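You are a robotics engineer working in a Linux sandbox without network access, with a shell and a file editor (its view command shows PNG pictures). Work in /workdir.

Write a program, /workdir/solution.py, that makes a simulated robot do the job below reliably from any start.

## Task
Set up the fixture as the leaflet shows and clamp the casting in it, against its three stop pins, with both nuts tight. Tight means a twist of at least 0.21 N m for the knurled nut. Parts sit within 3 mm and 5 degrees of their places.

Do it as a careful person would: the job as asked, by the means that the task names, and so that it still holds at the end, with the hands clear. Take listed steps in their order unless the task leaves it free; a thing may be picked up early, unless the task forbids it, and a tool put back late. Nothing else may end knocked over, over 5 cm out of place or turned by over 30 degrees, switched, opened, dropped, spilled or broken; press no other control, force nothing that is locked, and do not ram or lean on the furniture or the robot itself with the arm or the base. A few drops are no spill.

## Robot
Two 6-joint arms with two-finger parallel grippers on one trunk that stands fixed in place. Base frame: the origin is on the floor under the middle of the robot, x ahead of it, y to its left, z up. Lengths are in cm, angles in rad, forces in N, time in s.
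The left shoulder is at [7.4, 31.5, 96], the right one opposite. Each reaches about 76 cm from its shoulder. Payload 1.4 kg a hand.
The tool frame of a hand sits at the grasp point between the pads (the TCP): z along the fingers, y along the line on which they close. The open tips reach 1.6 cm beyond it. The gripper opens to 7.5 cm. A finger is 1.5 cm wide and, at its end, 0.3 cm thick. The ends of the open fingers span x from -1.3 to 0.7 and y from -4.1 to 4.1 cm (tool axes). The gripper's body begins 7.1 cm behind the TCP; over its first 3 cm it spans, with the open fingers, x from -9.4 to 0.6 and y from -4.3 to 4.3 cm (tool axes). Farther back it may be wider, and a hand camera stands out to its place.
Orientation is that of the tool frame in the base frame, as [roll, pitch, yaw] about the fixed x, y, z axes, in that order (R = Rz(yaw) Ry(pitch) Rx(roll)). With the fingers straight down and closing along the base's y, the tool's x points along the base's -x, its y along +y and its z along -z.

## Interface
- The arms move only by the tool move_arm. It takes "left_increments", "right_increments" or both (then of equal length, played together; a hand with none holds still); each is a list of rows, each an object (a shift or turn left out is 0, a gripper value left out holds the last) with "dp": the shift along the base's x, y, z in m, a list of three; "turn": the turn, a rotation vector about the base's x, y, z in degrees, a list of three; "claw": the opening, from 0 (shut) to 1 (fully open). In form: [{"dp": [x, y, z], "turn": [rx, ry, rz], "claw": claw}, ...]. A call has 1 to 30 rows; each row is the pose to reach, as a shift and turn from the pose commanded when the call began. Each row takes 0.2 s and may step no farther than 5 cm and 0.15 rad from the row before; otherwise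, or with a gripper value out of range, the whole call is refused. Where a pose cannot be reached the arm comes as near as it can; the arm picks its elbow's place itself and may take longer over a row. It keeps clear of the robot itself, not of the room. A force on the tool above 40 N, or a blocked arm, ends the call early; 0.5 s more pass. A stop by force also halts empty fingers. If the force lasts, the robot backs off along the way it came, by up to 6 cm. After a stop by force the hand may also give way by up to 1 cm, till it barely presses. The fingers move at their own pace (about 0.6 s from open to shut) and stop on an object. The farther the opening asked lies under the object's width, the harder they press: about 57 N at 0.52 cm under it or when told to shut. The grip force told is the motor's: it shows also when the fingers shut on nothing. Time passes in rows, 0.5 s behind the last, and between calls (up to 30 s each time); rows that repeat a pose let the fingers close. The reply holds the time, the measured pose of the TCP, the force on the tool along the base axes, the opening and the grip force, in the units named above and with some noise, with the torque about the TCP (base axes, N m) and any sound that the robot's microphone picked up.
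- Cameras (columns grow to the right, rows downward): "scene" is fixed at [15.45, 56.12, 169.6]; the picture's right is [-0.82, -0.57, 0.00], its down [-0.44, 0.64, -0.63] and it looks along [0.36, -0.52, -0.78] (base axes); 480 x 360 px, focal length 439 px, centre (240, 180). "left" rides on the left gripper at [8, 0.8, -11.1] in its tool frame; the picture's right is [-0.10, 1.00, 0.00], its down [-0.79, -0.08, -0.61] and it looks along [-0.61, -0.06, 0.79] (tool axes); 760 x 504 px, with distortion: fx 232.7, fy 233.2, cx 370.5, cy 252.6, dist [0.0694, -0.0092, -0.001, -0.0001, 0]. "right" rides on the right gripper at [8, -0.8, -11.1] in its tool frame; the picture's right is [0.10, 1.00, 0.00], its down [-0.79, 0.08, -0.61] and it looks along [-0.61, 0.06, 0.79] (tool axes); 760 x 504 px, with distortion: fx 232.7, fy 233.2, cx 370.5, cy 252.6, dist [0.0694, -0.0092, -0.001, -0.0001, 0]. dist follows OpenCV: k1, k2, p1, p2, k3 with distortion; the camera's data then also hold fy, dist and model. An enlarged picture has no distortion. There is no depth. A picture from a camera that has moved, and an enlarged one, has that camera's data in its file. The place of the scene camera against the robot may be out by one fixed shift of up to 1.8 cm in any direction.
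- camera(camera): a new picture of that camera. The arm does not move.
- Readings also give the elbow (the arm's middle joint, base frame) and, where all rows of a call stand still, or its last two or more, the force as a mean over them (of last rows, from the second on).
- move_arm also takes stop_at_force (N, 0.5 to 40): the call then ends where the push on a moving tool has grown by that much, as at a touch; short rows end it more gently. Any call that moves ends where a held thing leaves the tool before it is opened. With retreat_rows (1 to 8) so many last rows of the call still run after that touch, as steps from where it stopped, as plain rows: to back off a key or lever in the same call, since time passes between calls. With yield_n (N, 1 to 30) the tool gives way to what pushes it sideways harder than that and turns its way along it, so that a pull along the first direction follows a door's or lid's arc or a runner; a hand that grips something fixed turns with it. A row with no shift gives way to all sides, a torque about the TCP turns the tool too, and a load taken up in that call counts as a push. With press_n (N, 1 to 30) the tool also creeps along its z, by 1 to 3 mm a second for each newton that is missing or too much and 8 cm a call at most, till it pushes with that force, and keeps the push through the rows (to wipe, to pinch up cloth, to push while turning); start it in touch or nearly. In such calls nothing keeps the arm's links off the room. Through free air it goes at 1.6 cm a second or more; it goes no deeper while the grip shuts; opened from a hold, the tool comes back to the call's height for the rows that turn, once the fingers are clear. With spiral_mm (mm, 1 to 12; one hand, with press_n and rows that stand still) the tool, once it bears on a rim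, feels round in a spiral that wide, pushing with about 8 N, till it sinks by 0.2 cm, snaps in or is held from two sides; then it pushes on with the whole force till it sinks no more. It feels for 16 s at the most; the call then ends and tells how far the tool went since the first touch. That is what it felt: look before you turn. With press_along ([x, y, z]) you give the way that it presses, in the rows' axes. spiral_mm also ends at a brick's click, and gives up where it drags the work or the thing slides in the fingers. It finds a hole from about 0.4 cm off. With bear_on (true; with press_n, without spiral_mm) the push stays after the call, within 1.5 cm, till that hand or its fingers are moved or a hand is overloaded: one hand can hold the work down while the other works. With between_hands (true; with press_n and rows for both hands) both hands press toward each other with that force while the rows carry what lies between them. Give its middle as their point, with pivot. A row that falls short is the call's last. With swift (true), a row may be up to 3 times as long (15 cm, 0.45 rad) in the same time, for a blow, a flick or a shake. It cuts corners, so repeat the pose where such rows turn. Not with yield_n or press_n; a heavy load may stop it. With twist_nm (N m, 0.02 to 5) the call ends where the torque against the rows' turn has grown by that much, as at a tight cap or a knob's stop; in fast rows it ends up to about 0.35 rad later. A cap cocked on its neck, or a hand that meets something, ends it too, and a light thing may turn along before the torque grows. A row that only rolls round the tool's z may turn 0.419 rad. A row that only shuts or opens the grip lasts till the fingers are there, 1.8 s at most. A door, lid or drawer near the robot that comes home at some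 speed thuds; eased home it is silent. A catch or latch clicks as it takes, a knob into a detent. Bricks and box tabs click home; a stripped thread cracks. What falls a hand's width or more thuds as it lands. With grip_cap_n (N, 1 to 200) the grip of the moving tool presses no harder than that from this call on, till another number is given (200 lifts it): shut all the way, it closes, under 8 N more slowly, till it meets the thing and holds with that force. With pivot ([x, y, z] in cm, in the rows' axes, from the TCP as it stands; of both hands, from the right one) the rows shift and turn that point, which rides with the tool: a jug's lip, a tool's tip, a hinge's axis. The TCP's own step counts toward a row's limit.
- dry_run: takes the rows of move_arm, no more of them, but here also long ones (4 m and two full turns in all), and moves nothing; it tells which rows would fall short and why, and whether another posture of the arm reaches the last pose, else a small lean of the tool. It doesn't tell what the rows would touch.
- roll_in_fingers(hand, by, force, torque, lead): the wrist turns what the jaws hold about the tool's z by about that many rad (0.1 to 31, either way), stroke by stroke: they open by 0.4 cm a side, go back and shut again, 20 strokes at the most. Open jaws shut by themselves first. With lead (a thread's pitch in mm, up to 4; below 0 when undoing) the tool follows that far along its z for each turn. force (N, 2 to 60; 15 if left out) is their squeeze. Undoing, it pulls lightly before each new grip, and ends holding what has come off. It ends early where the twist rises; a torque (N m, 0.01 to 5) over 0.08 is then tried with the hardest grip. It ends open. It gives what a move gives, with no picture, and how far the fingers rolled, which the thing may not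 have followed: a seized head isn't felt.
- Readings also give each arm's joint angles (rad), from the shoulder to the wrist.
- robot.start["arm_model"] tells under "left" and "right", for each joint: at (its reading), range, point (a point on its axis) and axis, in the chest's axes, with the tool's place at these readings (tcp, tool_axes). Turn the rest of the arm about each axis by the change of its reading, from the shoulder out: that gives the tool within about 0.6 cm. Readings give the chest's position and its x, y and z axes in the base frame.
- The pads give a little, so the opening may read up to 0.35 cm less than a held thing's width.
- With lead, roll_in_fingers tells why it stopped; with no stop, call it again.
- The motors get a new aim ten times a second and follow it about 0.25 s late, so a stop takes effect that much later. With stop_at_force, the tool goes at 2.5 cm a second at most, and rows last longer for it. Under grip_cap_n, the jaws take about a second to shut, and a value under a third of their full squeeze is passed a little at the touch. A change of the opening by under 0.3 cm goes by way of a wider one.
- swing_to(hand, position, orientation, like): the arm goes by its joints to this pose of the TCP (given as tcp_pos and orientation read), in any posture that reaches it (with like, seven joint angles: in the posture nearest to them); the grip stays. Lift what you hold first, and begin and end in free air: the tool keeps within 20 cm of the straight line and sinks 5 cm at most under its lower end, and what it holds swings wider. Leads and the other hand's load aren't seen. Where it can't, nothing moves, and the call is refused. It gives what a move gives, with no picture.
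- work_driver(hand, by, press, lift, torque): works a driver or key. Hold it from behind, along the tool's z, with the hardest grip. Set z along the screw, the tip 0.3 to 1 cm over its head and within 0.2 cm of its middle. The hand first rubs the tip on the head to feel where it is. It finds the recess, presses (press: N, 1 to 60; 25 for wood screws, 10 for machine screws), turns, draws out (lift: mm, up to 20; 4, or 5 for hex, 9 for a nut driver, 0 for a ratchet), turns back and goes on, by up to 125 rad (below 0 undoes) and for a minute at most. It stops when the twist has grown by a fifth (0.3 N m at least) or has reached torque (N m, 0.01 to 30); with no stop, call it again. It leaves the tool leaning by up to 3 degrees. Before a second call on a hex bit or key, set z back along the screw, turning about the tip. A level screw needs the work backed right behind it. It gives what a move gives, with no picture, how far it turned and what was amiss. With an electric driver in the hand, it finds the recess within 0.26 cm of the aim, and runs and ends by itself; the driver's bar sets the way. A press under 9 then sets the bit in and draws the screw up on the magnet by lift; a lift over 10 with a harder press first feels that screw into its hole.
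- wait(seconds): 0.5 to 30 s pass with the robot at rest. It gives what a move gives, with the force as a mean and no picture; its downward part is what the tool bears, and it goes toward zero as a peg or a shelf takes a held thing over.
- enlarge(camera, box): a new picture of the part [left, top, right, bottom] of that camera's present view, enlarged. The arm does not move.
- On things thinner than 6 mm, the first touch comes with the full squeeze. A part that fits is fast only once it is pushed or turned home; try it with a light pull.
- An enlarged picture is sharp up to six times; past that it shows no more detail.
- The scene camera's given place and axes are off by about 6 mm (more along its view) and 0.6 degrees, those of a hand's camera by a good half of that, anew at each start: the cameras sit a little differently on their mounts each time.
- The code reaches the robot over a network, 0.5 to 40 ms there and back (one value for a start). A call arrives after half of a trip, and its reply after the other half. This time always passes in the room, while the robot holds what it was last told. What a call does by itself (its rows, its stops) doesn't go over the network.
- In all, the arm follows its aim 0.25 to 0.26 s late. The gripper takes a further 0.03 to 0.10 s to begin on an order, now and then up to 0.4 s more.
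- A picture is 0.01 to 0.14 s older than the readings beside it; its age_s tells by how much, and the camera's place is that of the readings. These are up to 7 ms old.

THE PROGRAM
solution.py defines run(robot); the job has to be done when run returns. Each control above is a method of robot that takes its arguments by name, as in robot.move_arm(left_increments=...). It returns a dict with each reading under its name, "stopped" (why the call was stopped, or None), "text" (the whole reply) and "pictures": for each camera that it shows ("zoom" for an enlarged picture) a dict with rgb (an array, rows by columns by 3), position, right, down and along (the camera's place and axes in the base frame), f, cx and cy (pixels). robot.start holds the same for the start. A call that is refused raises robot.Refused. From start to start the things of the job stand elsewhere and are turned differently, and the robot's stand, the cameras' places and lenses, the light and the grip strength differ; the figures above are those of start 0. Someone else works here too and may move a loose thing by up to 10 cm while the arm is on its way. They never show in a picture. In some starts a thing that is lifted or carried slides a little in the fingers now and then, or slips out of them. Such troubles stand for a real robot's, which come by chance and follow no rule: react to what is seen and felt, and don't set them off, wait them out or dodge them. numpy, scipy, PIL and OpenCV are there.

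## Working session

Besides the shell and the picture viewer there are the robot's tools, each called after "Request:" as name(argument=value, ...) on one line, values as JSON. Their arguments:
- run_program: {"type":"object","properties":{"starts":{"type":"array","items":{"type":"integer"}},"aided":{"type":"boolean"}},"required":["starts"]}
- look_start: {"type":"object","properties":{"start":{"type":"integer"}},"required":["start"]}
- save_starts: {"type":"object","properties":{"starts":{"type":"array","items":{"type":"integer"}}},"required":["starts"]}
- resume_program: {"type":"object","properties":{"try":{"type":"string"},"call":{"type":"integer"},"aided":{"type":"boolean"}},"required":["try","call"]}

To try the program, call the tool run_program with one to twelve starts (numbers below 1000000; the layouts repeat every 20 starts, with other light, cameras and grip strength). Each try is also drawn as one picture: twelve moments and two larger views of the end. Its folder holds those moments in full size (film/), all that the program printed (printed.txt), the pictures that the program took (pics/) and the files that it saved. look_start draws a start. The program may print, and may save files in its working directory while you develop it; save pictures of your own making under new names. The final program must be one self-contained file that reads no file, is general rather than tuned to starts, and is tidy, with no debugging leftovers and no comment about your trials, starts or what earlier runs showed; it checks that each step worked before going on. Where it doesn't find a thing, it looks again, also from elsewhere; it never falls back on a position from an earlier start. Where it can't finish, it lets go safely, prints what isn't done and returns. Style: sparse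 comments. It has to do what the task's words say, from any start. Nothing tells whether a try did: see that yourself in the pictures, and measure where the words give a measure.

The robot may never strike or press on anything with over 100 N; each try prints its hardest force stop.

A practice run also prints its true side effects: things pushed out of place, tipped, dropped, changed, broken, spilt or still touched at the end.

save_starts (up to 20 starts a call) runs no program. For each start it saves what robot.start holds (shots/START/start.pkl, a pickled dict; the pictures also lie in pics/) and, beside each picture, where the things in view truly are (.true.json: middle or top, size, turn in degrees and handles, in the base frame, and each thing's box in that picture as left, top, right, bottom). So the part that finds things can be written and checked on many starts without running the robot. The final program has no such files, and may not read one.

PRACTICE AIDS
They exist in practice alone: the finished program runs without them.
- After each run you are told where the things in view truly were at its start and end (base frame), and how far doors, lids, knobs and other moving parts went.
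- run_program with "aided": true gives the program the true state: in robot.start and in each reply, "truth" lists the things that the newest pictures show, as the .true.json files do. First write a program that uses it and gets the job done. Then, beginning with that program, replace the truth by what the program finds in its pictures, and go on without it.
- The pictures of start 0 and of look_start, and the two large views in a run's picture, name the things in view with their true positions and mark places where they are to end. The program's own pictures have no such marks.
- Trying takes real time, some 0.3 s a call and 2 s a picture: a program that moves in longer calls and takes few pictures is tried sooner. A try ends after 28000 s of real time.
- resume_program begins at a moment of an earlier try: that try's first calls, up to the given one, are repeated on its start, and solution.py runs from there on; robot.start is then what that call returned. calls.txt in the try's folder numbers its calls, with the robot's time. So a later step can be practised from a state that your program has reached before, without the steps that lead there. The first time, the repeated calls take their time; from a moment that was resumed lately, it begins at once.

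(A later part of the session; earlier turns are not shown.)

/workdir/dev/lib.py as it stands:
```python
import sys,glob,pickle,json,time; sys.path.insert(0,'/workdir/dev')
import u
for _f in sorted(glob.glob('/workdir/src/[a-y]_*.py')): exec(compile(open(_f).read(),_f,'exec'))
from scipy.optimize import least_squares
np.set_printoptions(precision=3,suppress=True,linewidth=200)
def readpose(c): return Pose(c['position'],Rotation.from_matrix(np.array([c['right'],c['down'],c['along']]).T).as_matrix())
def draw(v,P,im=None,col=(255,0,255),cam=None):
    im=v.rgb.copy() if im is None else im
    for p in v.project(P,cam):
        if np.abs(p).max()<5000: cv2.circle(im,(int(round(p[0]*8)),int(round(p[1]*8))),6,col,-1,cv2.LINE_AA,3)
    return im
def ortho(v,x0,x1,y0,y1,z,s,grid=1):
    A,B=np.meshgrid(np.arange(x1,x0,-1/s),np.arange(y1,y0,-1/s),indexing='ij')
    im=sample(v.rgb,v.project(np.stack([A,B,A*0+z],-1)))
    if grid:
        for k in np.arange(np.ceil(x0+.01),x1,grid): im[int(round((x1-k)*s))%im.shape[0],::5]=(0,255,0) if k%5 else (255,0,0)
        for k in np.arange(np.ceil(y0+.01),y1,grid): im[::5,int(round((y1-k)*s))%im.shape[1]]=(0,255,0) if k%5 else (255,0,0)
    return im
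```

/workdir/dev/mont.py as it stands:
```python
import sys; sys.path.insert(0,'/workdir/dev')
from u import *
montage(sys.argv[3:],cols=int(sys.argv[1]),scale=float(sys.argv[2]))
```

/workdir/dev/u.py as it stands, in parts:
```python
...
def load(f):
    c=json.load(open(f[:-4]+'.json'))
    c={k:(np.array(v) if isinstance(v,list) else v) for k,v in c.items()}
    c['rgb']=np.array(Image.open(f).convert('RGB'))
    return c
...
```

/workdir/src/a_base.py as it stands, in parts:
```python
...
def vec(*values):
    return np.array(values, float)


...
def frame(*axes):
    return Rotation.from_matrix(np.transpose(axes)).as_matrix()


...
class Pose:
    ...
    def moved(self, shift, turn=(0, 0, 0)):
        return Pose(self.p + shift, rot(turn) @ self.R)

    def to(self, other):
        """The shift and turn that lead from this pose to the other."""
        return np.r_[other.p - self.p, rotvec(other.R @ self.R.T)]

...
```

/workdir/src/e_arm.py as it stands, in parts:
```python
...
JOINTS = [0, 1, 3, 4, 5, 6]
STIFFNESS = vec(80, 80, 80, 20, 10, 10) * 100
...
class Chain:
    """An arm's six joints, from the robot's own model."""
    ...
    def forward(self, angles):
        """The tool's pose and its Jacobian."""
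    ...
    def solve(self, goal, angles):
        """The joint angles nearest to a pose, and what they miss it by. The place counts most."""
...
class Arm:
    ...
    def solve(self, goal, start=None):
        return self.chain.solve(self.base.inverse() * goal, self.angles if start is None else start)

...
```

View /tmp/m.png

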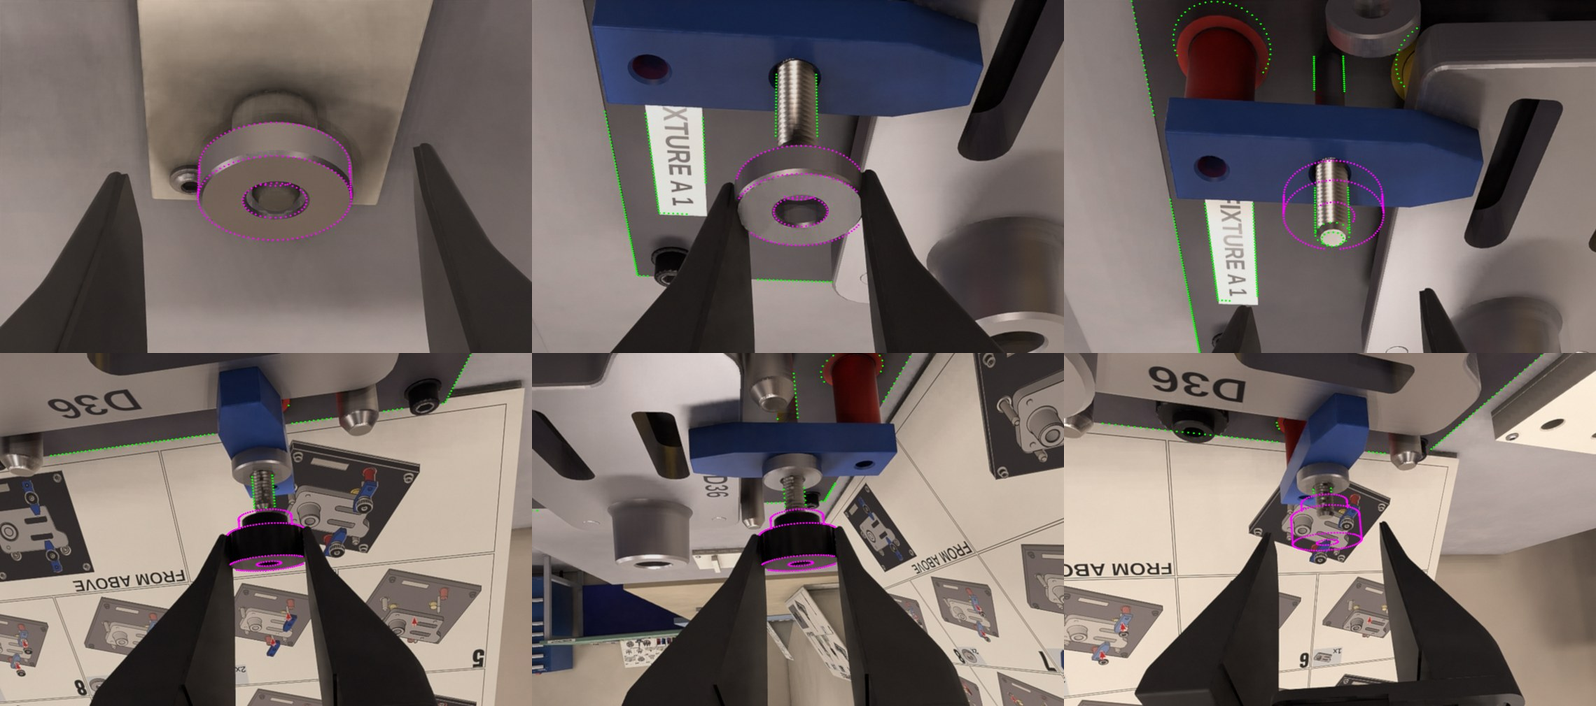

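```bash
cd /workdir; awk '$1>=64 && $1<=114' runs/022_start6/dbg.txt | cut -c1-150 | grep -v "fr \[" | head -64;  awk '$1>=381 && $1<=438 || $1>=570 && $1<=601' runs/022_start6/dbg.txt | cut -c1-150 | grep -v "fr \[" | grep -v nudge
```

```text
064  reg l True 1.0 336 [ 0.02  0.07 -0.02  0.10 -0.00 -0.03]
064 INSPECT rest pad True 0.79* 0.40 0.22 [-0.04  0.03 -0.01 -0.06  0.27 -0.00]
064 PLAN rest pad [  6.76  27.34   0.00] [-3.90  3.50  0.00] h-3 t17 o3.8 m0.10 h-17 t17 o3.8 m0.37 4.49
066  again rest pad True 0.90* 0.34 0.25 [ 0.16  0.32 -0.22  0.41 -0.11  0.00]
068  again rest pad True 0.77* [-0.00  0.01  0.01  0.07 -0.27 -0.00]
069   nudge [ 0.03  0.08 -0.34] -> [ 0.15  0.04  0.27] [-0.00 -0.50 -0.10]
070   nudge [ 0.15  0.04  0.27] -> [ 0.14  0.02  0.17] [-0.10 -0.40  0.20]
071   nudge [ 0.14  0.02  0.17] -> [-0.26  0.01 -0.49] [-0.10  0.80 -0.00]
072   nudge [-0.26  0.01 -0.49] -> [ 0.24  0.02 -0.01] [-0.00 -0.10  0.00]
073   nudge [ 0.24  0.02 -0.01] -> [ 0.02  0.00  0.05] [-0.10  0.40 -0.00]
074   grip 0 1.64 53.2 [-0.01  0.00  0.01  0.01  0.04  0.00]
075   go [ 0.24  0.03  0.28  0.08 -0.66  0.03] F [-0.80 -1.00 -2.80]
077  reg l True 0.88 561 [-0.08 -0.42  0.09 -0.39 -0.14 -0.03]
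077  held True 0.81 0.91* 0.64 [-0.16 -0.01  0.08 -0.18  0.38  0.06] at [-4.02  3.08  1.81] 0.81 -13.38
078   go [-0.11  0.18 -0.24  0.21  0.22  0.20] F [ 4.80 -4.30 -1.00]
079  reg l True 0.66 208 [ 0.06  0.08  0.02 -0.01 -0.00  0.35]
079  held True 0.78* [ 0.02 -0.01 -0.01 -0.44  2.39  0.15] at [-3.78  3.42  0.66] 2.14 -13.26
080   nudge [-0.12  0.08 -0.41] -> [ 0.10 -0.02  0.13] [-1.20 -2.60 -0.10]
081   nudge [ 0.10 -0.02  0.13] -> [-0.10 -0.02 -0.15] [-1.10 -2.50 -0.30]
082   nudge [-0.10 -0.02 -0.15] -> [-0.09 -0.11  0.31] [-1.40 -3.10 -0.00]
083   nudge [-0.09 -0.11  0.31] -> [-0.04 -0.02 -0.31] [-1.10 -3.60 -0.10]
084   nudge [-0.04 -0.02 -0.31] -> [ 0.01 -0.07 -0.14] [-1.40 -3.90 -0.30]
085   nudge [ 0.01 -0.07 -0.14] -> [-0.21  0.14 -0.62] [-1.00 -3.70 -0.90]
086   nudge [-0.21  0.14 -0.62] -> [ 0.04  0.04 -0.03] [-1.30 -4.40 -0.10]
087   nudge [ 0.04  0.04 -0.03] -> [ 0.00 -0.01 -0.21] [-1.50 -4.40 -0.40]
088   nudge [ 0.00 -0.01 -0.21] -> [ 0.11 -0.07 -0.11] [-1.60 -4.70 -0.50]
089   nudge [ 0.11 -0.07 -0.11] -> [-0.08  0.02 -0.27] [-1.60 -4.40 -0.10]
090   nudge [-0.08  0.02 -0.27] -> [ 0.06 -0.06 -0.02] [-1.80 -4.80 -0.30]
091   nudge [ 0.06 -0.06 -0.02] -> [-0.20  0.11 -0.23] [-1.50 -4.30 -0.40]
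092   nudge [-0.20  0.11 -0.23] -> [-0.00 -0.01  0.08] [-1.90 -5.10 -0.50]
092   nudge [-0.00 -0.01  0.08] -> [-0.00 -0.01  0.08] [-1.90 -5.10 -0.50]
093  reg l True 0.6 165 [-0.03  0.04 -0.02  0.07  0.08 -0.05]
093  held True 0.83* [ 0.00  0.01  0.00  0.26  0.49 -0.10] at [-3.94  3.55  0.15] 6.01 -12.93
094   nudge [ 0.04 -0.05  0.10] -> [-0.15  0.13 -0.43] [-1.50 -5.50 -0.60]
095   nudge [-0.15  0.13 -0.43] -> [-0.25  0.12 -0.37] [-1.70 -5.40 -0.30]
096   nudge [-0.25  0.12 -0.37] -> [-0.20  0.11 -0.27] [-1.70 -5.60 -0.60]
097   nudge [-0.20  0.11 -0.27] -> [-0.05  0.03  0.22] [-2.00 -6.10  0.20]
098   nudge [-0.05  0.03  0.22] -> [-0.07  0.00  0.07] [-2.10 -6.00  0.20]
099   nudge [-0.07  0.00  0.07] -> [-0.08  0.02  0.09] [-2.10 -6.00  0.10]
100   nudge [-0.08  0.02  0.09] -> [-0.12  0.07  0.05] [-2.00 -6.00  0.50]
101   nudge [-0.12  0.07  0.05] -> [-0.07  0.05 -0.21] [-2.10 -6.20  0.20]
102   nudge [-0.07  0.05 -0.21] -> [ 0.02 -0.02  0.10] [-2.30 -6.60  0.30]
103   nudge [ 0.02 -0.02  0.10] -> [-0.13  0.09 -0.06] [-2.10 -6.30  0.10]
104   nudge [-0.13  0.09 -0.06] -> [-0.13  0.09 -0.06] [-2.10 -6.30  0.20]
105   nudge [-0.13  0.09 -0.06] -> [ 0.03 -0.05 -0.19] [-2.50 -6.70  0.50]
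106   nudge [ 0.03 -0.05 -0.19] -> [-0.14  0.08 -0.05] [-2.40 -6.60  0.30]
107   nudge [-0.14  0.08 -0.05] -> [-0.03  0.02 -0.12] [-2.40 -6.80  0.20]
108   go [-0.08  0.01  0.22  0.33  0.03 -0.14] F [ 6.70 -2.70 -0.80]
108   lift 0.93 [ 0.08 -0.03]
108   lift 0.93 [ 0.08 -0.03]
109   go [-0.10  0.02 -0.29  0.39  0.26  0.10] F [-2.40  2.70  4.10]
109   lift 0.39 [ 0.12 -0.05]
110   lift 0.37 [ 0.08 -0.13]
112   grip 3.8 3.85 0.1 [ 0.08 -0.05 -0.01 -0.12 -0.19 -0.00]
113   go [-0.30  0.21 -0.56  0.51  0.84  0.00] F [-1.30 -0.40 -1.00]
114  reg l True 0.71 225 [-0.02  0.09 -0.04  0.22  0.06  0.03]
114 INSPECT rest pad True 0.80* 0.75 0.18 [-0.02 -0.02 -0.04  0.13  0.34 -0.00]
114 PLAN stop pin [ 1.32 18.32 -0.01] [ 5.79 -5.50  0.00] h-14 t44 o3.4 m0.80 h-49 t44 o3.4 m0.75 3.66
381  reg l True 0.78 128 [-0.04  0.07 -0.05  0.13  0.13  0.02]
381 INSPECT washer True 0.82* 0.44 0.24 [-0.01 -0.00 -0.03 -0.16 -0.69  0.00]
383  reg l True 0.64 263 [ 0.12 -0.20 -0.01 -0.25 -0.37  0.04]
384  scan 3.22 knurled nut [-5.13 28.04 -1.98] -0 s0.86 m1.62; knurled nut [-11.87  17.89  -1.97] 0 s0.83 m1.62; washer [ 7.74 39.95 -1.19] 0 s0.73 m1
384 PLAN washer [ 7.74 39.95 -1.19] [-7.00  3.50  4.16] h10 t23 o4.3 m0.78 h-78 t23 o3.5 m0.17 3.8
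386  again washer True 0.55* 0.37 0.19 [-0.76 -0.21  0.84 -0.36  2.17 -0.00]
388  again washer True 0.59* [-0.05  0.00  0.09  0.42 -0.28 -0.00]
390   grip 0 2.12 52.8 [ 0.07 -0.01 -0.01 -0.03 -0.26  0.08]
391   go [ 0.13  0.02  0.31  0.06 -0.34 -0.01] F [-1.80 -0.80 -2.20]
393  reg l True 0.71 150 [ 0.05 -0.07 -0.02  0.48 -0.60  0.57]
393  held True 0.87* [-0.00  0.00  0.02  0.05  0.09 -0.03] at [-6.73  2.93  8.63] 0.86 -87.34
394   go [-0.04  0.11 -0.06  0.07  0.29 -0.22] F [ 0.30 -1.00  2.20]
395  reg l True 0.81 187 [ 0.04 -0.07 -0.08 -0.01 -0.25 -0.23]
395  held True 0.52* [-0.01 -0.01  0.02  0.18 -0.35 -0.09] at [-6.91  3.31  6.72] 0.63 -88.18
397   go [ 0.18 -0.05  0.16 -0.34 -0.54 -0.07] F [-2.30  0.00  3.60]
397   lift 1.77 [-0.19  0.06]
398   lift 1.74 [-0.19 -0.03]
400  reg l True 0.85 189 [ 0.05  0.01 -0.01 -0.05 -0.08  0.04]
400  held True 0.55* [ 0.01  0.01 -0.02 -0.15 -0.16  0.07] at [-7.11  3.49  5.96] 0.45 -88.1
400   lift 1.8 [-0.11 -0.01]
400   lift 1.8 [-0.11 -0.01]
401   go [-0.04 -0.25  0.15  0.03 -0.01 -0.37] F [-4.10  2.70 -0.40]
402  reg l True 0.84 183 [-0.06 -0.01 -0.03  0.02  0.10 -0.13]
402  held True 0.55* [-0.00 -0.00  0.00  0.02 -0.01 -0.01] at [-6.97  3.36  6.27] 0.13 -87.93
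405   go [-0.04 -0.17 -0.04 -0.24  0.07 -0.20] F [-1.90  1.40  4.30]
405   lift 1.98 [ 0.05  0.18]
406   lift 1.99 [ 0.03  0.14]
408  reg l True 0.82 162 [ 0.01  0.00 -0.00  0.00 -0.02 -0.00]
408  held True 0.53* [ 0.00  0.00 -0.01 -0.06 -0.13  0.03] at [-6.96  3.32  5.93] 0.31 -88.0
408   lift 2.02 [-0.02  0.19]
408   lift 1.77 [ 0.04 -0.18]
409   go [ 0.14 -0.04  0.16 -0.08 -0.36  0.03] F [-0.10  0.70 -1.80]
410  reg l True 0.83 186 [-0.02  0.00 -0.02  0.04  0.06 -0.01]
410  held True 0.55* [ 0.00  0.01 -0.01 -0.17  0.04  0.08] at [-7.11  3.19  6.27] 0.32 -88.21
413   go [ 0.02  0.02  0.46 -0.05 -0.16  0.03] F [ 0.50 -0.70  1.60]
413   lift 1.48 [-0.03 -0.02]
413   lift 1.48 [-0.03 -0.02]
414   go [ 0.00  0.39  0.21  0.34 -0.01  0.27] F [ 0.50 -1.40  2.90]
414   lift -0.11 [-0.01 -0.40]
416   grip 3.5 3.56 0.0 [ 0.01 -0.01 -0.00 -0.06 -0.06 -0.01]
417   go [-0.11  0.09 -0.25  0.18  0.30  0.00] F [-1.10  0.40 -1.60]
418  reg l True 0.72 251 [-0.01 -0.11 -0.08 -0.07 -0.00  0.05]
418 INSPECT washer True 0.49 0.57* 0.26 [-0.01 -0.04  0.11  0.87 -0.46  0.00]
418 STROKES 44 18.79 -71.21
420  again knurled nut True 0.73* 0.31 0.21 [ 0.06 -0.37  0.04  0.43  0.51  0.00]
422  again knurled nut True 0.71* [-0.08  0.21 -0.10 -0.38 -0.50 -0.00]
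425   grip 0 2.9 52.8 [ 0.06 -0.03  0.04 -0.02 -0.15 -0.13]
426   go [ 0.07 -0.02 -0.10 -0.13 -0.20  0.03] F [-1.10  0.00 -3.10]
428  reg l True 0.84 94 [-0.12  0.44  0.13  0.60  0.56 -0.20]
428  held True 0.75* 0.72 0.71 [ 0.05 -0.00  0.05  0.00  0.03 -0.01] at [ 7.07  3.95  8.77] 1.11 15.18
429   go [ 0.06 -0.05 -0.03 -0.25 -0.53  0.18] F [-0.10  0.20  0.60]
430  reg l True 0.86 95 [-0.02  0.04 -0.00  0.01  0.11  0.03]
430  held True 0.67* [-0.02 -0.00  0.02  0.13 -0.07 -0.12] at [ 6.92  3.59  6.76] 0.59 15.49
432   go [-0.04 -0.02 -0.15 -0.02 -0.11  0.08] F [ 1.40 -0.80  4.40]
432   lift 0.67 [ 0.04  0.02]
433   lift 0.7 [ 0.05  0.06]
434   lift 0.59 [-0.08 -0.03]
435  reg l False 0.78 35 [ 0.00  0.00  0.00  0.00  0.00  0.00]
435  reg l False 0.73 33 [ 0.00  0.00  0.00  0.00  0.00  0.00]
435  reg l False 0.83 38 [ 0.00  0.00  0.00  0.00  0.00  0.00]
435  held True 0.75* [-0.01  0.02  0.01 -0.09  0.07  0.09] at [ 6.94  3.47  6.17] 0.45 -51.65
437   back [-0.29  0.35 -1.13  0.73  0.92  0.08] -0.12
438  reg l True 0.93 57 [ 0.04  0.08 -0.04 -0.05  0.17 -0.16]
438 INSPECT knurled nut False 0.12* 0.10 0.09 [-0.01  0.00  0.02 -0.07  0.14  0.00]
570  reg l True 0.99 75 [-0.02  0.06  0.12  0.19 -0.09  0.15]
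570 INSPECT knurled nut False 0.15* 0.14 0.12 [-0.00 -0.01  0.04  0.03  0.04 -0.00]
570 STROKES 11 36.55 -103.45
571   go [ 0.19 -0.15  0.90 -0.25 -0.29  0.04] F [-0.10  0.20 -1.70]
574  again knurled nut True 0.74* 0.16 [-0.72 -0.40  0.33  0.61  0.55 -0.00]
576  again knurled nut True 0.67* [ 0.20  0.15 -0.12  0.87 -0.41  0.00]
585   grip 0 2.86 52.6 [-0.02  0.00 -0.03 -0.01  0.05 -0.29]
586   go [ 0.15 -0.01  0.24 -0.02  0.00  0.17] F [ 1.10 -0.70 -2.90]
588  reg l False 0.44 127 [ 0.00  0.00  0.00  0.00  0.00  0.00]
588  reg l False 0.46 130 [ 0.00  0.00  0.00  0.00  0.00  0.00]
588  reg l True 0.79 201 [ 0.84  0.04 -0.45 -1.00 -0.48 -0.40]
588  held True 0.74* 0.77 0.79 [-0.09  0.00 -0.01  0.06 -0.03 -0.01] at [-5.73  3.28  8.00] 1.71 4.33
589   go [-0.05 -0.13  0.05  0.36  0.50  0.22] F [-0.70  2.30 -0.90]
590  reg l True 0.89 159 [ 0.05  0.11 -0.03  0.07  0.02  0.23]
590  held True 0.73* [-0.02  0.00  0.03  0.16 -0.34 -0.03] at [-6.85  3.73  6.65] 0.93 5.02
592   go [ 0.15 -0.17  0.09 -0.22 -0.28  0.11] F [-4.50  2.80  1.70]
592   lift 0.43 [-0.16  0.18]
593   lift 0.4 [-0.15  0.21]
594   lift 0.43 [ 0.34 -0.25]
595  reg l True 0.88 92 [ 0.20  0.05  0.06 -0.15 -0.31  0.08]
595  held True 0.71* [-0.02 -0.00  0.02  0.04 -0.14 -0.01] at [-6.46  3.27  6.05] 1.3 -100.37
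597   back [-0.09  0.15 -0.03  0.50  0.55  0.16] -0.06
598  reg l True 0.99 155 [-0.17 -0.09 -0.00 -0.07  0.39 -0.21]
598 INSPECT knurled nut False 0.24* 0.23 0.20 [-0.02  0.04 -0.02 -0.07 -0.14 -0.00]
599 TEXT heard: thud, thud
599   stroke 0 5.58 True 0.08 0.1 2.75 [-4.20  3.60  0.10] -0.1
600   back [-0.08 -0.04  0.05 -0.13  0.21 -0.24] -0.04
601   stroke 1 5.53 True 0.01 0.0 2.78 [ 1.20  0.00 -0.10] 0.09
```

```bash
cd /workdir; python3 - <<'E'
import pickle,numpy as np
np.set_printoptions(precision=2,suppress=True,linewidth=200,floatmode='fixed',sign=' ')
s,log=pickle.load(open('runs/022_start6/log.pkl','rb'))
for n in range(76,112):
    name,k,rep=log[n-1]
    if name!='move_arm': print(n,name);continue
    r=k['left_increments'][-1]
    print(n,len(k['left_increments']),np.array(r['dp'])*100,np.array(r['turn']),np.degrees(rep['left_joint angles'])[[0,1,3,4,5,6]],rep['left_wrist_force'],rep['left_torque'], 'reach' in rep['text'])
E
cd runs/022_start6; python3 ../../dev/mont.py 3 0.7 o_079.jpg o_093.jpg o_114.jpg o_395.jpg o_430.jpg o_590.jpg
```

```text
76 18 [-11.32 -23.33  -0.92] [  1.11   2.07 -13.26] [ 32.37  55.58  60.79  51.11  94.48  13.81] [0.8, -0.7, 0.0] [0.01, 0.06, -0.02] False
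77 enlarge
78 4 [ 0.69  0.64  0.01] [-0.92 -2.14  0.04] [ 31.80  55.29  64.23  46.98  94.71  13.29] [4.8, -4.3, -1.0] [-0.03, 0.03, 0.05] False
79 enlarge
80 2 [-0.53 -0.04 -1.66] [ 0.70  2.04 -0.09] [ 31.80  55.92  64.23  46.98  94.60  13.29] [1.6, -0.7, 0.0] [0.03, 0.03, 0.01] False
81 2 [ 0.55 -0.23  1.75] [-0.87 -1.93  0.55] [ 31.68  55.98  63.43  47.61  94.60  13.41] [-3.5, 1.6, -1.6] [-0.05, -0.06, -0.03] False
82 2 [-0.53  0.16 -1.71] [ 0.49  2.43 -0.95] [ 31.63  57.12  62.28  48.30  94.42  13.01] [-3.6, 1.9, 0.6] [0.0, 0.01, 0.04] False
83 2 [ 0.40 -0.29  1.77] [-1.07 -0.95  0.57] [ 31.51  57.12  60.79  50.08  93.91  13.18] [3.8, -3.5, -1.0] [0.02, 0.01, 0.0] False
84 2 [-0.25  0.30 -1.50] [ 1.23  1.71  0.55] [ 31.51  57.52  60.39  50.48  94.02  13.29] [-4.6, 3.5, -0.1] [0.0, -0.01, 0.0] False
85 2 [ 0.26 -0.20  0.91] [-0.48 -0.84  0.33] [ 31.51  57.52  59.19  51.28  94.02  13.98] [-5.3, 3.8, -0.8] [-0.02, -0.02, -0.06] False
86 2 [-0.25  0.05 -0.94] [ 0.52  1.38 -1.33] [ 31.51  58.21  59.19  51.28  93.68  13.18] [-2.5, 2.6, 0.8] [0.01, 0.02, 0.02] False
87 2 [ 0.35  0.01  0.84] [-0.02 -1.19  0.84] [ 31.51  58.21  58.73  51.80  93.91  13.41] [-3.2, 1.6, -0.9] [-0.04, 0.0, -0.01] False
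88 2 [-0.32  0.08 -0.75] [ 0.34  1.20  0.09] [ 31.51  58.38  58.61  52.08  93.91  13.52] [-4.9, 3.3, -0.4] [0.01, 0.03, -0.04] False
89 2 [ 0.42 -0.21  0.87] [-0.60 -1.23 -0.65] [ 31.51  58.50  58.10  52.20  93.91  13.18] [-6.6, 3.1, -0.8] [-0.01, 0.06, -0.05] False
90 2 [-0.34  0.19 -0.92] [ 0.68  1.32  0.61] [ 31.51  58.79  57.98  52.43  93.91  13.29] [-5.1, 2.4, 0.1] [0.0, -0.02, -0.02] False
91 2 [ 0.38 -0.25  0.84] [-0.70 -1.15 -0.04] [ 31.63  58.90  57.52  52.43  93.91  13.41] [-7.9, 5.3, -0.7] [-0.02, -0.04, -0.06] False
92 2 [-0.51  0.23 -0.85] [ 1.00  1.55 -0.32] [ 31.63  59.70  56.61  53.40  93.91  13.52] [-5.7, 4.3, 0.0] [-0.03, -0.04, 0.0] False
93 enlarge
94 2 [ 0.68 -0.44  1.79] [-1.27 -1.91  0.50] [ 31.68  59.59  55.52  54.20  93.79  13.69] [4.6, -2.9, -1.4] [0.04, 0.02, -0.02] False
95 2 [-0.44  0.25 -1.66] [ 1.27  1.93 -0.98] [ 31.63  59.99  54.89  54.37  93.91  13.41] [-2.6, 1.3, 0.3] [0.02, 0.06, 0.01] False
96 2 [-0.08  0.05 -0.01] [ 0.19  0.38  0.86] [ 31.63  60.10  55.00  54.37  93.91  13.69] [-2.0, 1.1, 0.9] [0.0, -0.01, 0.02] False
97 2 [ 0.07 -0.10 -0.15] [-0.40  0.00 -1.55] [ 31.63  60.79  54.72  54.60  93.68  12.89] [-6.5, 3.2, -1.3] [0.01, -0.03, 0.03] False
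98 2 [ 0.40 -0.15  1.79] [-0.61 -1.51  0.58] [ 31.63  60.62  54.60  54.72  93.79  12.89] [2.2, -0.7, -2.2] [0.01, -0.02, 0.02] False
99 2 [-0.09  0.04 -0.88] [ 0.34  0.52  0.51] [ 31.63  60.68  54.49  54.77  93.79  13.01] [-1.6, 0.7, -0.7] [0.01, 0.05, -0.04] False
100 2 [-0.05 -0.07 -0.02] [-0.20  0.22 -1.10] [ 31.63  60.79  54.20  54.89  93.62  12.61] [-6.5, 3.9, -0.9] [0.03, -0.03, 0.06] False
101 2 [-0.07  0.15  0.04] [ 0.39  0.24  0.68] [ 31.63  60.91  53.57  55.81  93.68  12.89] [-3.5, 3.5, -1.1] [-0.01, 0.0, -0.01] False
102 2 [-0.12  0.08 -0.75] [ 0.52  0.72 -0.10] [ 31.63  61.31  53.40  55.92  93.68  12.78] [-9.9, 5.3, -0.2] [-0.03, -0.07, -0.03] False
103 2 [ 0.48 -0.33  1.69] [-1.08 -1.68  0.19] [ 31.63  61.31  53.00  55.98  93.68  13.01] [-1.2, 0.4, -2.9] [-0.03, -0.03, -0.05] False
104 2 [-0.27  0.26 -0.77] [ 0.79  1.08 -0.44] [ 31.51  61.31  53.11  55.92  93.68  12.89] [2.9, -1.3, 0.1] [-0.03, 0.04, 0.01] False
105 2 [ 0.01  0.06 -0.00] [ 0.01  0.02 -0.00] [ 31.63  61.42  52.48  56.89  93.68  12.61] [0.3, -0.3, -1.3] [0.02, 0.04, -0.04] False
106 2 [-0.07 -0.05 -0.87] [ 0.26  0.57  0.55] [ 31.51  61.88  51.91  56.78  93.68  12.78] [-5.6, 3.5, 0.1] [0.01, 0.01, -0.05] False
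107 2 [ 0.12 -0.03  0.90] [-0.24 -0.37  0.00] [ 31.63  61.82  51.91  57.12  93.68  12.89] [1.9, -1.8, -2.0] [-0.01, 0.05, -0.09] False
108 3 [-0.93  0.13 -0.95] [-1.93 -6.54 -0.18] [ 32.31  52.88  71.91  38.90  95.11  13.41] [6.7, -2.7, -0.8] [-0.04, 0.04, -0.08] False
109 3 [-0.53  0.37 -2.65] [ 1.19  1.63 -0.46] [ 32.31  53.23  72.59  37.59  95.11  13.18] [-2.4, 2.7, 4.1] [-0.01, 0.35, 0.04] False
110 8 [ 0.29 -0.11  0.47] [-0.87 -0.27  0.23] [ 32.20  53.40  72.31  37.87  94.88  13.29] [0.2, 0.0, 2.3] [0.02, 0.11, 0.0] False
111 2 [ 0.81 -0.44  1.58] [-1.39 -1.80  0.21] [ 32.09  53.40  71.91  38.39  94.88  13.29] [-2.9, 2.7, -1.4] [0.02, -0.06, 0.02] False
```

View /tmp/m.png

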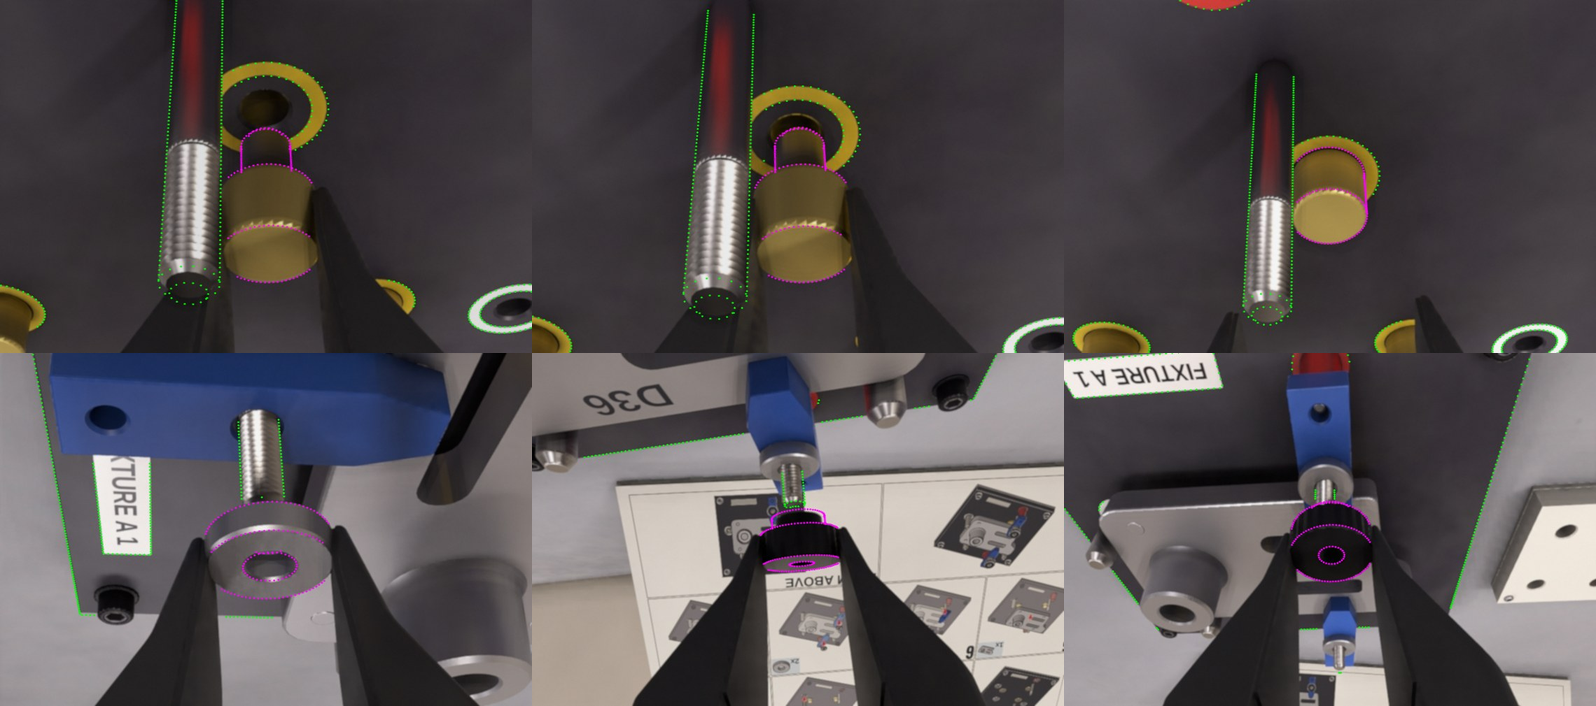

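```bash
cd /workdir; cat > dev/fr.py <<'E'
from lib import *
def table(run,side='left'):
    s,log=pickle.load(open(f'/workdir/runs/{run}/log.pkl','rb'))
    ch=Chain(s['arm_model'][side],Pose(s['chest position'],frame(*s['chest axes'])))
    rp=lambda r:Pose(r[side+'_tcp_pos'],Rotation.from_euler('xyz',r[side+'_orientation']).as_matrix())
    C=None;q0=np.array(s[side+'_joint angles'])[JOINTS];T=[]
    for n,(name,k,r) in enumerate(log):
        if name not in('move_arm','swing_to','wait'): continue
        q=np.array(r[side+'_joint angles'])[JOINTS]
        rows=k.get(side+'_increments');C0=C
        if name=='swing_to' and k['hand']==side: C=Pose(k['position'],Rotation.from_euler('xyz',k['orientation']).as_matrix())
        elif rows and C is not None: C=C.moved(np.array(rows[-1]['dp'])*100,np.radians(rows[-1]['turn']))
        else: continue
        if r['stopped'] or 'out of reach' in r['text']: C=None;q0=q;continue
        J=ch.forward(q)[1]
        d=np.linalg.solve(J,rp(r).to(C))
        tau=J.T@np.r_[r[side+'_wrist_force'],np.array(r[side+'_torque'])*100]
        T.append(dict(n=n+1,q=q,dq=q-q0,d=d,tau=tau/STIFFNESS,rows=len(rows or ()),da=np.linalg.solve(J,C0.to(C)) if C0 else np.zeros(6),J=J,C=C,r=r));q0=q
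    return T
if __name__=='__main__':
    T=table(sys.argv[1]);np.set_printoptions(precision=2,floatmode='fixed',sign=' ')
    for t in T:
        if int(sys.argv[2])<=t['n']<=int(sys.argv[3]): print(t['n'],t['rows'],'dq',np.degrees(t['dq']),'d',np.degrees(t['d']),'tau',np.degrees(t['tau']))
E
cd dev; python3 fr.py 022_start6 66 110
```

```text
67 5 dq [-0.29  4.13  0.06 -2.58 -0.57  0.00] d [-0.22  1.19 -0.43  0.33 -0.42 -0.29] tau [ 0.13 -0.43 -0.08  0.74 -0.27  0.07]
69 2 dq [ 0.06  0.92 -0.46  0.17  0.11  0.00] d [-0.11  0.53  0.37 -0.84  0.21 -0.36] tau [ 0.09  0.58  1.44  5.91 -0.14  0.21]
70 2 dq [ 0.00 -0.23  0.17 -0.17  0.00 -0.29] d [-0.08 -1.30 -0.42  0.07 -0.10 -0.30] tau [-0.02  0.29 -0.35 -2.59 -0.05  0.17]
71 2 dq [ 0.11 -0.92  0.40 -0.63  0.11  0.17] d [-0.08 -0.42 -0.84  0.29  0.25  0.29] tau [-0.13 -0.51 -0.93 -3.52  0.22 -0.20]
72 2 dq [ 0.00 -0.17  1.49 -0.40 -0.11  0.00] d [-0.04  1.70 -1.56  0.78 -0.05 -0.07] tau [ 0.02 -0.80 -0.57 -0.85 -0.13 -0.04]
73 2 dq [ 0.00  0.00  0.11 -0.69  0.11  0.00] d [-0.05  0.05 -0.45 -0.07  0.25  0.02] tau [-0.14 -0.05 -0.20 -0.84  0.17 -0.06]
74 2 dq [ 0.00  0.00  0.00  0.11  0.00  0.00] d [-0.02  0.06 -0.45 -0.08  0.25  0.05] tau [-0.20 -0.15 -0.16 -0.42  0.33 -0.15]
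75 5 dq [-0.11 -1.03 -3.21  4.81 -0.11  0.00] d [ 0.02 -1.30 -0.81  0.22 -0.04 -0.04] tau [ 0.38  1.09  0.66  0.59 -0.90  0.36]
76 18 dq [ 28.99 -11.00  18.51  -6.82   3.67  15.01] d [ 0.16  0.78 -0.06 -0.13  0.45  0.21] tau [ 0.07 -0.07 -0.18 -0.57 -0.32 -0.00]
78 4 dq [-0.57 -0.29  3.44 -4.13  0.23 -0.52] d [-0.21 -1.05  0.61 -0.38  0.47 -0.25] tau [ 0.38 -0.39 -1.23 -4.36 -1.29  1.00]
80 2 dq [ 0.00  0.63  0.00  0.00 -0.11  0.00] d [-0.03  0.83 -0.32  0.08  0.02 -0.10] tau [-0.09 -0.18 -0.36 -1.09  0.30  0.07]
81 2 dq [-0.11  0.06 -0.80  0.63  0.00  0.11] d [ 0.08 -1.45  0.60 -0.50  0.44  0.37] tau [ 0.18  0.94  1.09  2.51 -0.57 -0.23]
82 2 dq [-0.06  1.15 -1.15  0.69 -0.17 -0.40] d [ 0.11  0.02  0.77 -0.51 -0.38 -0.04] tau [ 0.06  0.29  0.81  2.85 -0.21  0.05]
83 2 dq [-0.11  0.00 -1.49  1.78 -0.52  0.17] d [ 0.06 -1.55  1.11 -0.94 -0.31  0.26] tau [ 0.36 -0.24 -0.92 -3.47 -0.90  0.53]
84 2 dq [ 0.00  0.40 -0.40  0.40  0.11  0.11] d [-0.06  0.67 -0.04 -0.18 -0.08  0.53] tau [-0.21  0.70  1.27  4.00  0.59 -0.49]
85 2 dq [ 0.00  0.00 -1.20  0.80  0.00  0.69] d [-0.06 -0.31  0.78 -0.68  0.01  0.13] tau [-0.13  0.99  1.53  4.49  0.34 -0.84]
86 2 dq [ 0.00  0.69  0.00  0.00 -0.34 -0.80] d [-0.03  0.73 -0.33  0.01 -0.26 -0.22] tau [-0.34  0.16  0.63  2.49  0.89 -0.33]
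87 2 dq [ 0.00  0.00 -0.46  0.52  0.23  0.23] d [-0.04 -0.26  0.03 -0.39  0.30  0.30] tau [ 0.11  0.71  0.92  2.45 -0.50 -0.15]
88 2 dq [ 0.00  0.17 -0.11  0.29  0.00  0.11] d [-0.04  0.78 -0.41 -0.07  0.03  0.32] tau [-0.07  0.85  1.37  4.22  0.16 -0.65]
89 2 dq [ 0.00  0.11 -0.52  0.11  0.00 -0.34] d [-0.01 -0.33  0.07 -0.56 -0.03 -0.01] tau [ 0.32  1.15  1.74  5.22 -1.05 -0.49]
90 2 dq [ 0.00  0.29 -0.11  0.23  0.00  0.11] d [-0.05  0.62 -0.20 -0.24  0.03  0.49] tau [ 0.23  0.61  1.18  3.87 -0.55 -0.30]
91 2 dq [ 0.11  0.11 -0.46  0.00  0.00  0.11] d [-0.10 -0.36  0.22 -0.48  0.09  0.31] tau [-0.10  1.32  2.13  6.54  0.32 -0.99]
92 2 dq [ 0.00  0.80 -0.92  0.97  0.00  0.11] d [ 0.00  0.17  0.51 -0.31  0.06  0.05] tau [-0.24  0.81  1.49  4.83  0.62 -0.58]
94 2 dq [ 0.06 -0.11 -1.09  0.80 -0.11  0.17] d [-0.11 -1.57  0.88 -0.91  0.07  0.35] tau [ 0.04 -0.12 -0.87 -3.69  0.05  0.20]
95 2 dq [-0.06  0.40 -0.63  0.17  0.11 -0.29] d [ 0.03  0.75  0.16 -0.25 -0.01 -0.38] tau [ 0.08  0.28  0.60  2.20 -0.31 -0.07]
96 2 dq [ 0.00  0.11  0.11  0.00  0.00  0.29] d [-0.02  0.93 -0.39  0.46 -0.03  0.20] tau [ 0.02 -0.05  0.31  1.57 -0.05 -0.01]
97 2 dq [ 0.00  0.69 -0.29  0.23 -0.23 -0.80] d [ 0.00  0.21  0.23 -0.37 -0.33 -0.56] tau [ 0.22  1.29  1.74  4.99 -0.49 -0.09]
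98 2 dq [ 0.00 -0.17 -0.11  0.11  0.11  0.00] d [-0.03 -1.55 -0.16  0.30 -0.09 -0.00] tau [-0.21  0.48 -0.09 -1.60  0.64  0.11]
99 2 dq [ 0.00  0.06 -0.11  0.06  0.00  0.11] d [-0.06 -0.47 -0.25 -0.04 -0.01  0.34] tau [ 0.11  0.48  0.52  1.35 -0.37 -0.26]
100 2 dq [ 0.00  0.11 -0.29  0.11 -0.17 -0.40] d [ 0.03 -0.53 -0.00 -0.16 -0.30 -0.26] tau [-0.02  1.20  1.75  5.28  0.21 -0.11]
101 2 dq [ 0.00  0.11 -0.63  0.92  0.06  0.29] d [-0.06 -0.51  0.50 -0.50 -0.09  0.05] tau [-0.40  0.93  1.19  3.35  1.03 -0.60]
102 2 dq [ 0.00  0.40 -0.17  0.11  0.00 -0.11] d [-0.07  0.42 -0.25 -0.09 -0.08  0.03] tau [ 0.25  1.34  2.33  7.63 -0.60 -0.63]
103 2 dq [ 0.00  0.00 -0.40  0.06  0.00  0.23] d [ 0.01 -1.70  0.26 -0.24 -0.04  0.13] tau [ 0.14  1.11  0.74  0.73 -0.39 -0.24]
104 2 dq [-0.11  0.00  0.11 -0.06  0.00 -0.11] d [ 0.01 -0.47 -0.34  0.49 -0.03 -0.31] tau [-0.15 -0.39 -0.66 -2.15  0.13  0.18]
105 2 dq [ 0.11  0.11 -0.63  0.97  0.00 -0.29] d [-0.07 -0.62  0.30 -0.55 -0.02 -0.02] tau [ 0.06  0.43  0.17 -0.18 -0.16 -0.18]
106 2 dq [-0.11  0.46 -0.57 -0.11  0.00  0.17] d [ 0.02  0.30  0.18 -0.46  0.03  0.41] tau [ 0.01  0.75  1.36  4.66  0.03 -0.69]
107 2 dq [ 0.11 -0.06  0.00  0.34  0.00  0.11] d [-0.18 -0.45 -0.28  0.04 -0.08  0.21] tau [ 0.26  0.41 -0.15 -1.71 -0.80 -0.20]
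108 3 dq [  0.69  -8.94  20.00 -18.22   1.43   0.52] d [ 0.28 -0.94  0.30  0.59  0.61  0.17] tau [-0.38 -0.61 -1.54 -4.85  0.73 -0.23]
109 3 dq [ 0.00  0.34  0.69 -1.32  0.00 -0.23] d [ 0.23  1.59  0.40  0.14  0.48 -0.19] tau [-0.39 -0.73  0.28  2.92  0.08 -0.09]
110 8 dq [-0.11  0.17 -0.29  0.29 -0.23  0.11] d [ 0.11  0.95  0.51 -0.19  0.18 -0.10] tau [-0.04 -0.73 -0.40  0.00 -0.08 -0.01]
```

```bash
cd /workdir/dev; cat > fr2.py <<'E'
from fr import *
import matplotlib
E
cat > fr2.py <<'E'
from fr import *
np.set_printoptions(precision=2,floatmode='fixed',sign=' ')
for run in ('022_start6','022_start4','021_start2','021_start3'):
    T=table(run)
    T=[t for t in T if t['n']<400]
    # friction from large moves
    big=[t for t in T if t['rows']>8]
    f=np.zeros(6);o=np.zeros(6)
    S=[t for t in T if t['rows']==2 and np.abs(t['da']).max()>1e-3]
    print(run,len(S))
    for k in (1,2,3):
        U=[t for t in S if abs(np.degrees(t['dq'][k]))>0.25]
        A=np.array([[1,np.sign(t['dq'][k]),*np.degrees(t['da'][1:4])] for t in U]);b=np.array([np.degrees(t['d'][k]) for t in U])
        x=np.linalg.lstsq(A,b,rcond=None)[0];x0=np.linalg.lstsq(A[:,:2],b,rcond=None)[0]
        print(k,len(U),x,np.std(b-A@x).round(2),'| plain',x0,np.std(b-A[:,:2]@x0).round(2))
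E
python3 fr2.py; python3 - <<'E'
from fr import *
np.set_printoptions(precision=2,floatmode='fixed',sign=' ')
T=table('022_start6')
for t in T:
    if 78<=t['n']<=107: print(t['n'],'da',np.degrees(t['da']),'dq',np.degrees(t['dq'][1:4]),'d',np.degrees(t['d'][1:4]),'pose',t['J']@t['d']*vec(1,1,1,57,57,57))
E
```

```text
022_start6 128
1 43 [-0.26  0.53  0.22 -0.03 -0.16] 0.4 | plain [-0.06  0.66] 0.44
2 51 [ 0.08 -0.41  0.03  0.21 -0.16] 0.59 | plain [ 0.23 -0.07] 0.7
3 58 [-0.22 -0.16  0.06  0.19  0.23] 0.46 | plain [-0.24 -0.08] 0.49
022_start4 123
1 35 [ 0.22  0.31  0.29 -0.03 -0.11] 0.41 | plain [ 0.21  0.73] 0.48
2 37 [ 0.01 -0.34  0.05  0.34 -0.11] 0.54 | plain [ 0.02  0.07] 0.69
3 61 [-0.29 -0.02  0.15  0.34  0.37] 0.59 | plain [-0.23  0.11] 0.66
021_start2 46
1 15 [-0.22  0.75  0.23  0.07  0.02] 0.2 | plain [-0.17  1.03] 0.29
2 13 [-0.11 -0.40  0.16  0.21 -0.15] 0.28 | plain [-0.15  0.09] 0.59
3 22 [-0.04  0.13  0.30  0.58  0.42] 0.26 | plain [ 0.35  0.53] 0.53
021_start3 58
1 17 [-0.04  0.87  0.33  0.16  0.13] 0.3 | plain [ 0.05  1.13] 0.42
2 10 [-0.44 -0.21 -0.08  0.06 -0.18] 0.23 | plain [-0.53 -0.05] 0.45
3 30 [ 0.02 -0.12  0.31  0.57  0.50] 0.43 | plain [ 0.19  0.15] 0.62
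78 da [-0.93 -1.96  3.85 -4.27  0.13 -0.95] dq [-0.29  3.44 -4.13] d [-1.05  0.61 -0.38] pose [ 0.27  0.22  0.60  0.02 -0.94  0.08]
80 da [ 0.20  2.54 -1.02  0.60 -0.44  0.21] dq [ 0.63  0.00  0.00] d [ 0.83 -0.32  0.08] pose [-0.07  0.09 -0.55  0.35  0.49 -0.06]
81 da [-0.01 -2.13  0.04  0.03  0.39  0.46] dq [ 0.06 -0.80  0.63] d [-1.45  0.60 -0.50] pose [ 0.28 -0.14  0.94 -0.43 -1.34  0.38]
82 da [-0.11  2.55 -0.94  0.65 -1.06 -0.86] dq [ 1.15 -1.15  0.69] d [ 0.02  0.77 -0.51] pose [-0.28 -0.06 -0.35 -0.16  0.43 -0.22]
83 da [-0.11 -1.53 -1.19  1.39 -0.32  0.54] dq [ 0.00 -1.49  1.78] d [-1.55  1.11 -0.94] pose [ 0.13 -0.27  0.81 -1.03 -1.00  0.14]
84 da [-0.10  2.61 -1.54  1.06  0.24  0.40] dq [ 0.40 -0.40  0.40] d [ 0.67 -0.04 -0.18] pose [-0.07  0.03 -0.53  0.06  0.44  0.56]
85 da [ 0.04 -0.84 -0.49  0.40  0.10  0.35] dq [ 0.00 -1.20  0.80] d [-0.31  0.78 -0.68] pose [-0.00  0.05 -0.08 -0.13 -0.18  0.19]
86 da [ 0.04  1.75 -1.18  0.80 -0.53 -1.21] dq [ 0.69  0.00  0.00] d [ 0.73 -0.33  0.01] pose [-0.05 -0.01 -0.46  0.04  0.47 -0.24]
87 da [-0.03 -1.01 -0.01  0.04  0.76  0.68] dq [ 0.00 -0.46  0.52] d [-0.26  0.03 -0.39] pose [ 0.25 -0.04  0.21 -0.14 -0.67  0.39]
88 da [-0.01  1.13 -0.43  0.51 -0.32  0.15] dq [ 0.17 -0.11  0.29] d [ 0.78 -0.41 -0.07] pose [ 0.04  0.00 -0.47  0.12  0.25  0.36]
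89 da [ 0.01 -0.97 -0.14 -0.30 -0.00 -0.65] dq [ 0.11 -0.52  0.11] d [-0.33  0.07 -0.56] pose [ 0.25 -0.16  0.25 -0.45 -0.68 -0.01]
90 da [-0.03  1.38 -0.52  0.67  0.00  0.59] dq [ 0.29 -0.11  0.23] d [ 0.62 -0.20 -0.24] pose [ 0.04 -0.01 -0.43  0.02  0.16  0.53]
91 da [ 0.01 -0.95 -0.11 -0.29 -0.00 -0.03] dq [ 0.11 -0.46  0.00] d [-0.36  0.22 -0.48] pose [ 0.22 -0.03  0.21 -0.31 -0.56  0.42]
92 da [ 0.10  1.31 -0.54  1.06  0.00 -0.23] dq [ 0.80 -0.92  0.97] d [ 0.17  0.51 -0.31] pose [-0.15  0.10 -0.36  0.23  0.29  0.06]
94 da [-0.02 -1.66 -0.93  0.33  0.01  0.48] dq [-0.11 -1.09  0.80] d [-1.57  0.88 -0.91] pose [ 0.37 -0.13  0.92 -0.84 -1.37  0.46]
95 da [ 0.06  2.57 -1.12  0.80 -0.11 -0.92] dq [ 0.40 -0.63  0.17] d [ 0.75  0.16 -0.25] pose [-0.17  0.10 -0.70  0.41  0.55 -0.40]
96 da [-0.03  0.31 -0.59  0.76  0.12  0.83] dq [ 0.11  0.11  0.00] d [ 0.93 -0.39  0.46] pose [-0.22  0.13 -0.61  0.46  0.87  0.21]
97 da [-0.02  0.13  0.09 -0.52 -0.60 -1.50] dq [ 0.69 -0.29  0.23] d [ 0.21  0.23 -0.37] pose [-0.06 -0.03 -0.27 -0.14  0.21 -0.60]
98 da [-0.01 -2.03 -0.23  0.68  0.37  0.51] dq [-0.17 -0.11  0.11] d [-1.55 -0.16  0.30] pose [ 0.34 -0.21  1.36 -0.81 -1.15  0.01]
99 da [ 0.00  1.14 -0.16 -0.33  0.10  0.50] dq [ 0.06 -0.11  0.06] d [-0.47 -0.25 -0.04] pose [ 0.26 -0.13  0.50 -0.47 -0.63  0.40]
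100 da [ 0.03  0.07 -0.10  0.05 -0.47 -1.01] dq [ 0.11 -0.29  0.11] d [-0.53 -0.00 -0.16] pose [ 0.14 -0.19  0.44 -0.57 -0.44 -0.34]
101 da [-0.05  0.11 -0.30  0.64  0.31  0.59] dq [ 0.11 -0.63  0.92] d [-0.51  0.50 -0.50] pose [ 0.10 -0.03  0.21 -0.35 -0.38  0.09]
102 da [ 0.02  1.26 -0.70  0.32  0.05 -0.09] dq [ 0.40 -0.17  0.11] d [ 0.42 -0.25 -0.09] pose [ 0.06  0.00 -0.24 -0.03  0.10  0.09]
103 da [ 0.01 -2.00 -0.06  0.07 -0.01  0.20] dq [ 0.00 -0.40  0.06] d [-1.70  0.26 -0.24] pose [ 0.38 -0.26  1.31 -0.93 -1.40  0.12]
104 da [-0.04  1.17 -0.48  0.61  0.03 -0.49] dq [ 0.00  0.11 -0.06] d [-0.47 -0.34  0.49] pose [ 0.08 -0.05  0.54 -0.13 -0.27 -0.32]
105 da [-0.06 -0.04  0.08 -0.03 -0.02 -0.06] dq [ 0.11 -0.63  0.97] d [-0.62  0.30 -0.55] pose [ 0.25 -0.09  0.38 -0.47 -0.73  0.05]
106 da [ 0.04  1.35 -0.61 -0.08  0.02  0.60] dq [ 0.46 -0.57 -0.11] d [ 0.30  0.18 -0.46] pose [ 0.00 -0.05 -0.33 -0.03  0.02  0.39]
107 da [-0.05 -0.79 -0.56  0.90 -0.02 -0.05] dq [-0.06  0.00  0.34] d [-0.45 -0.28  0.04] pose [ 0.28 -0.03  0.49 -0.45 -0.53  0.37]
```

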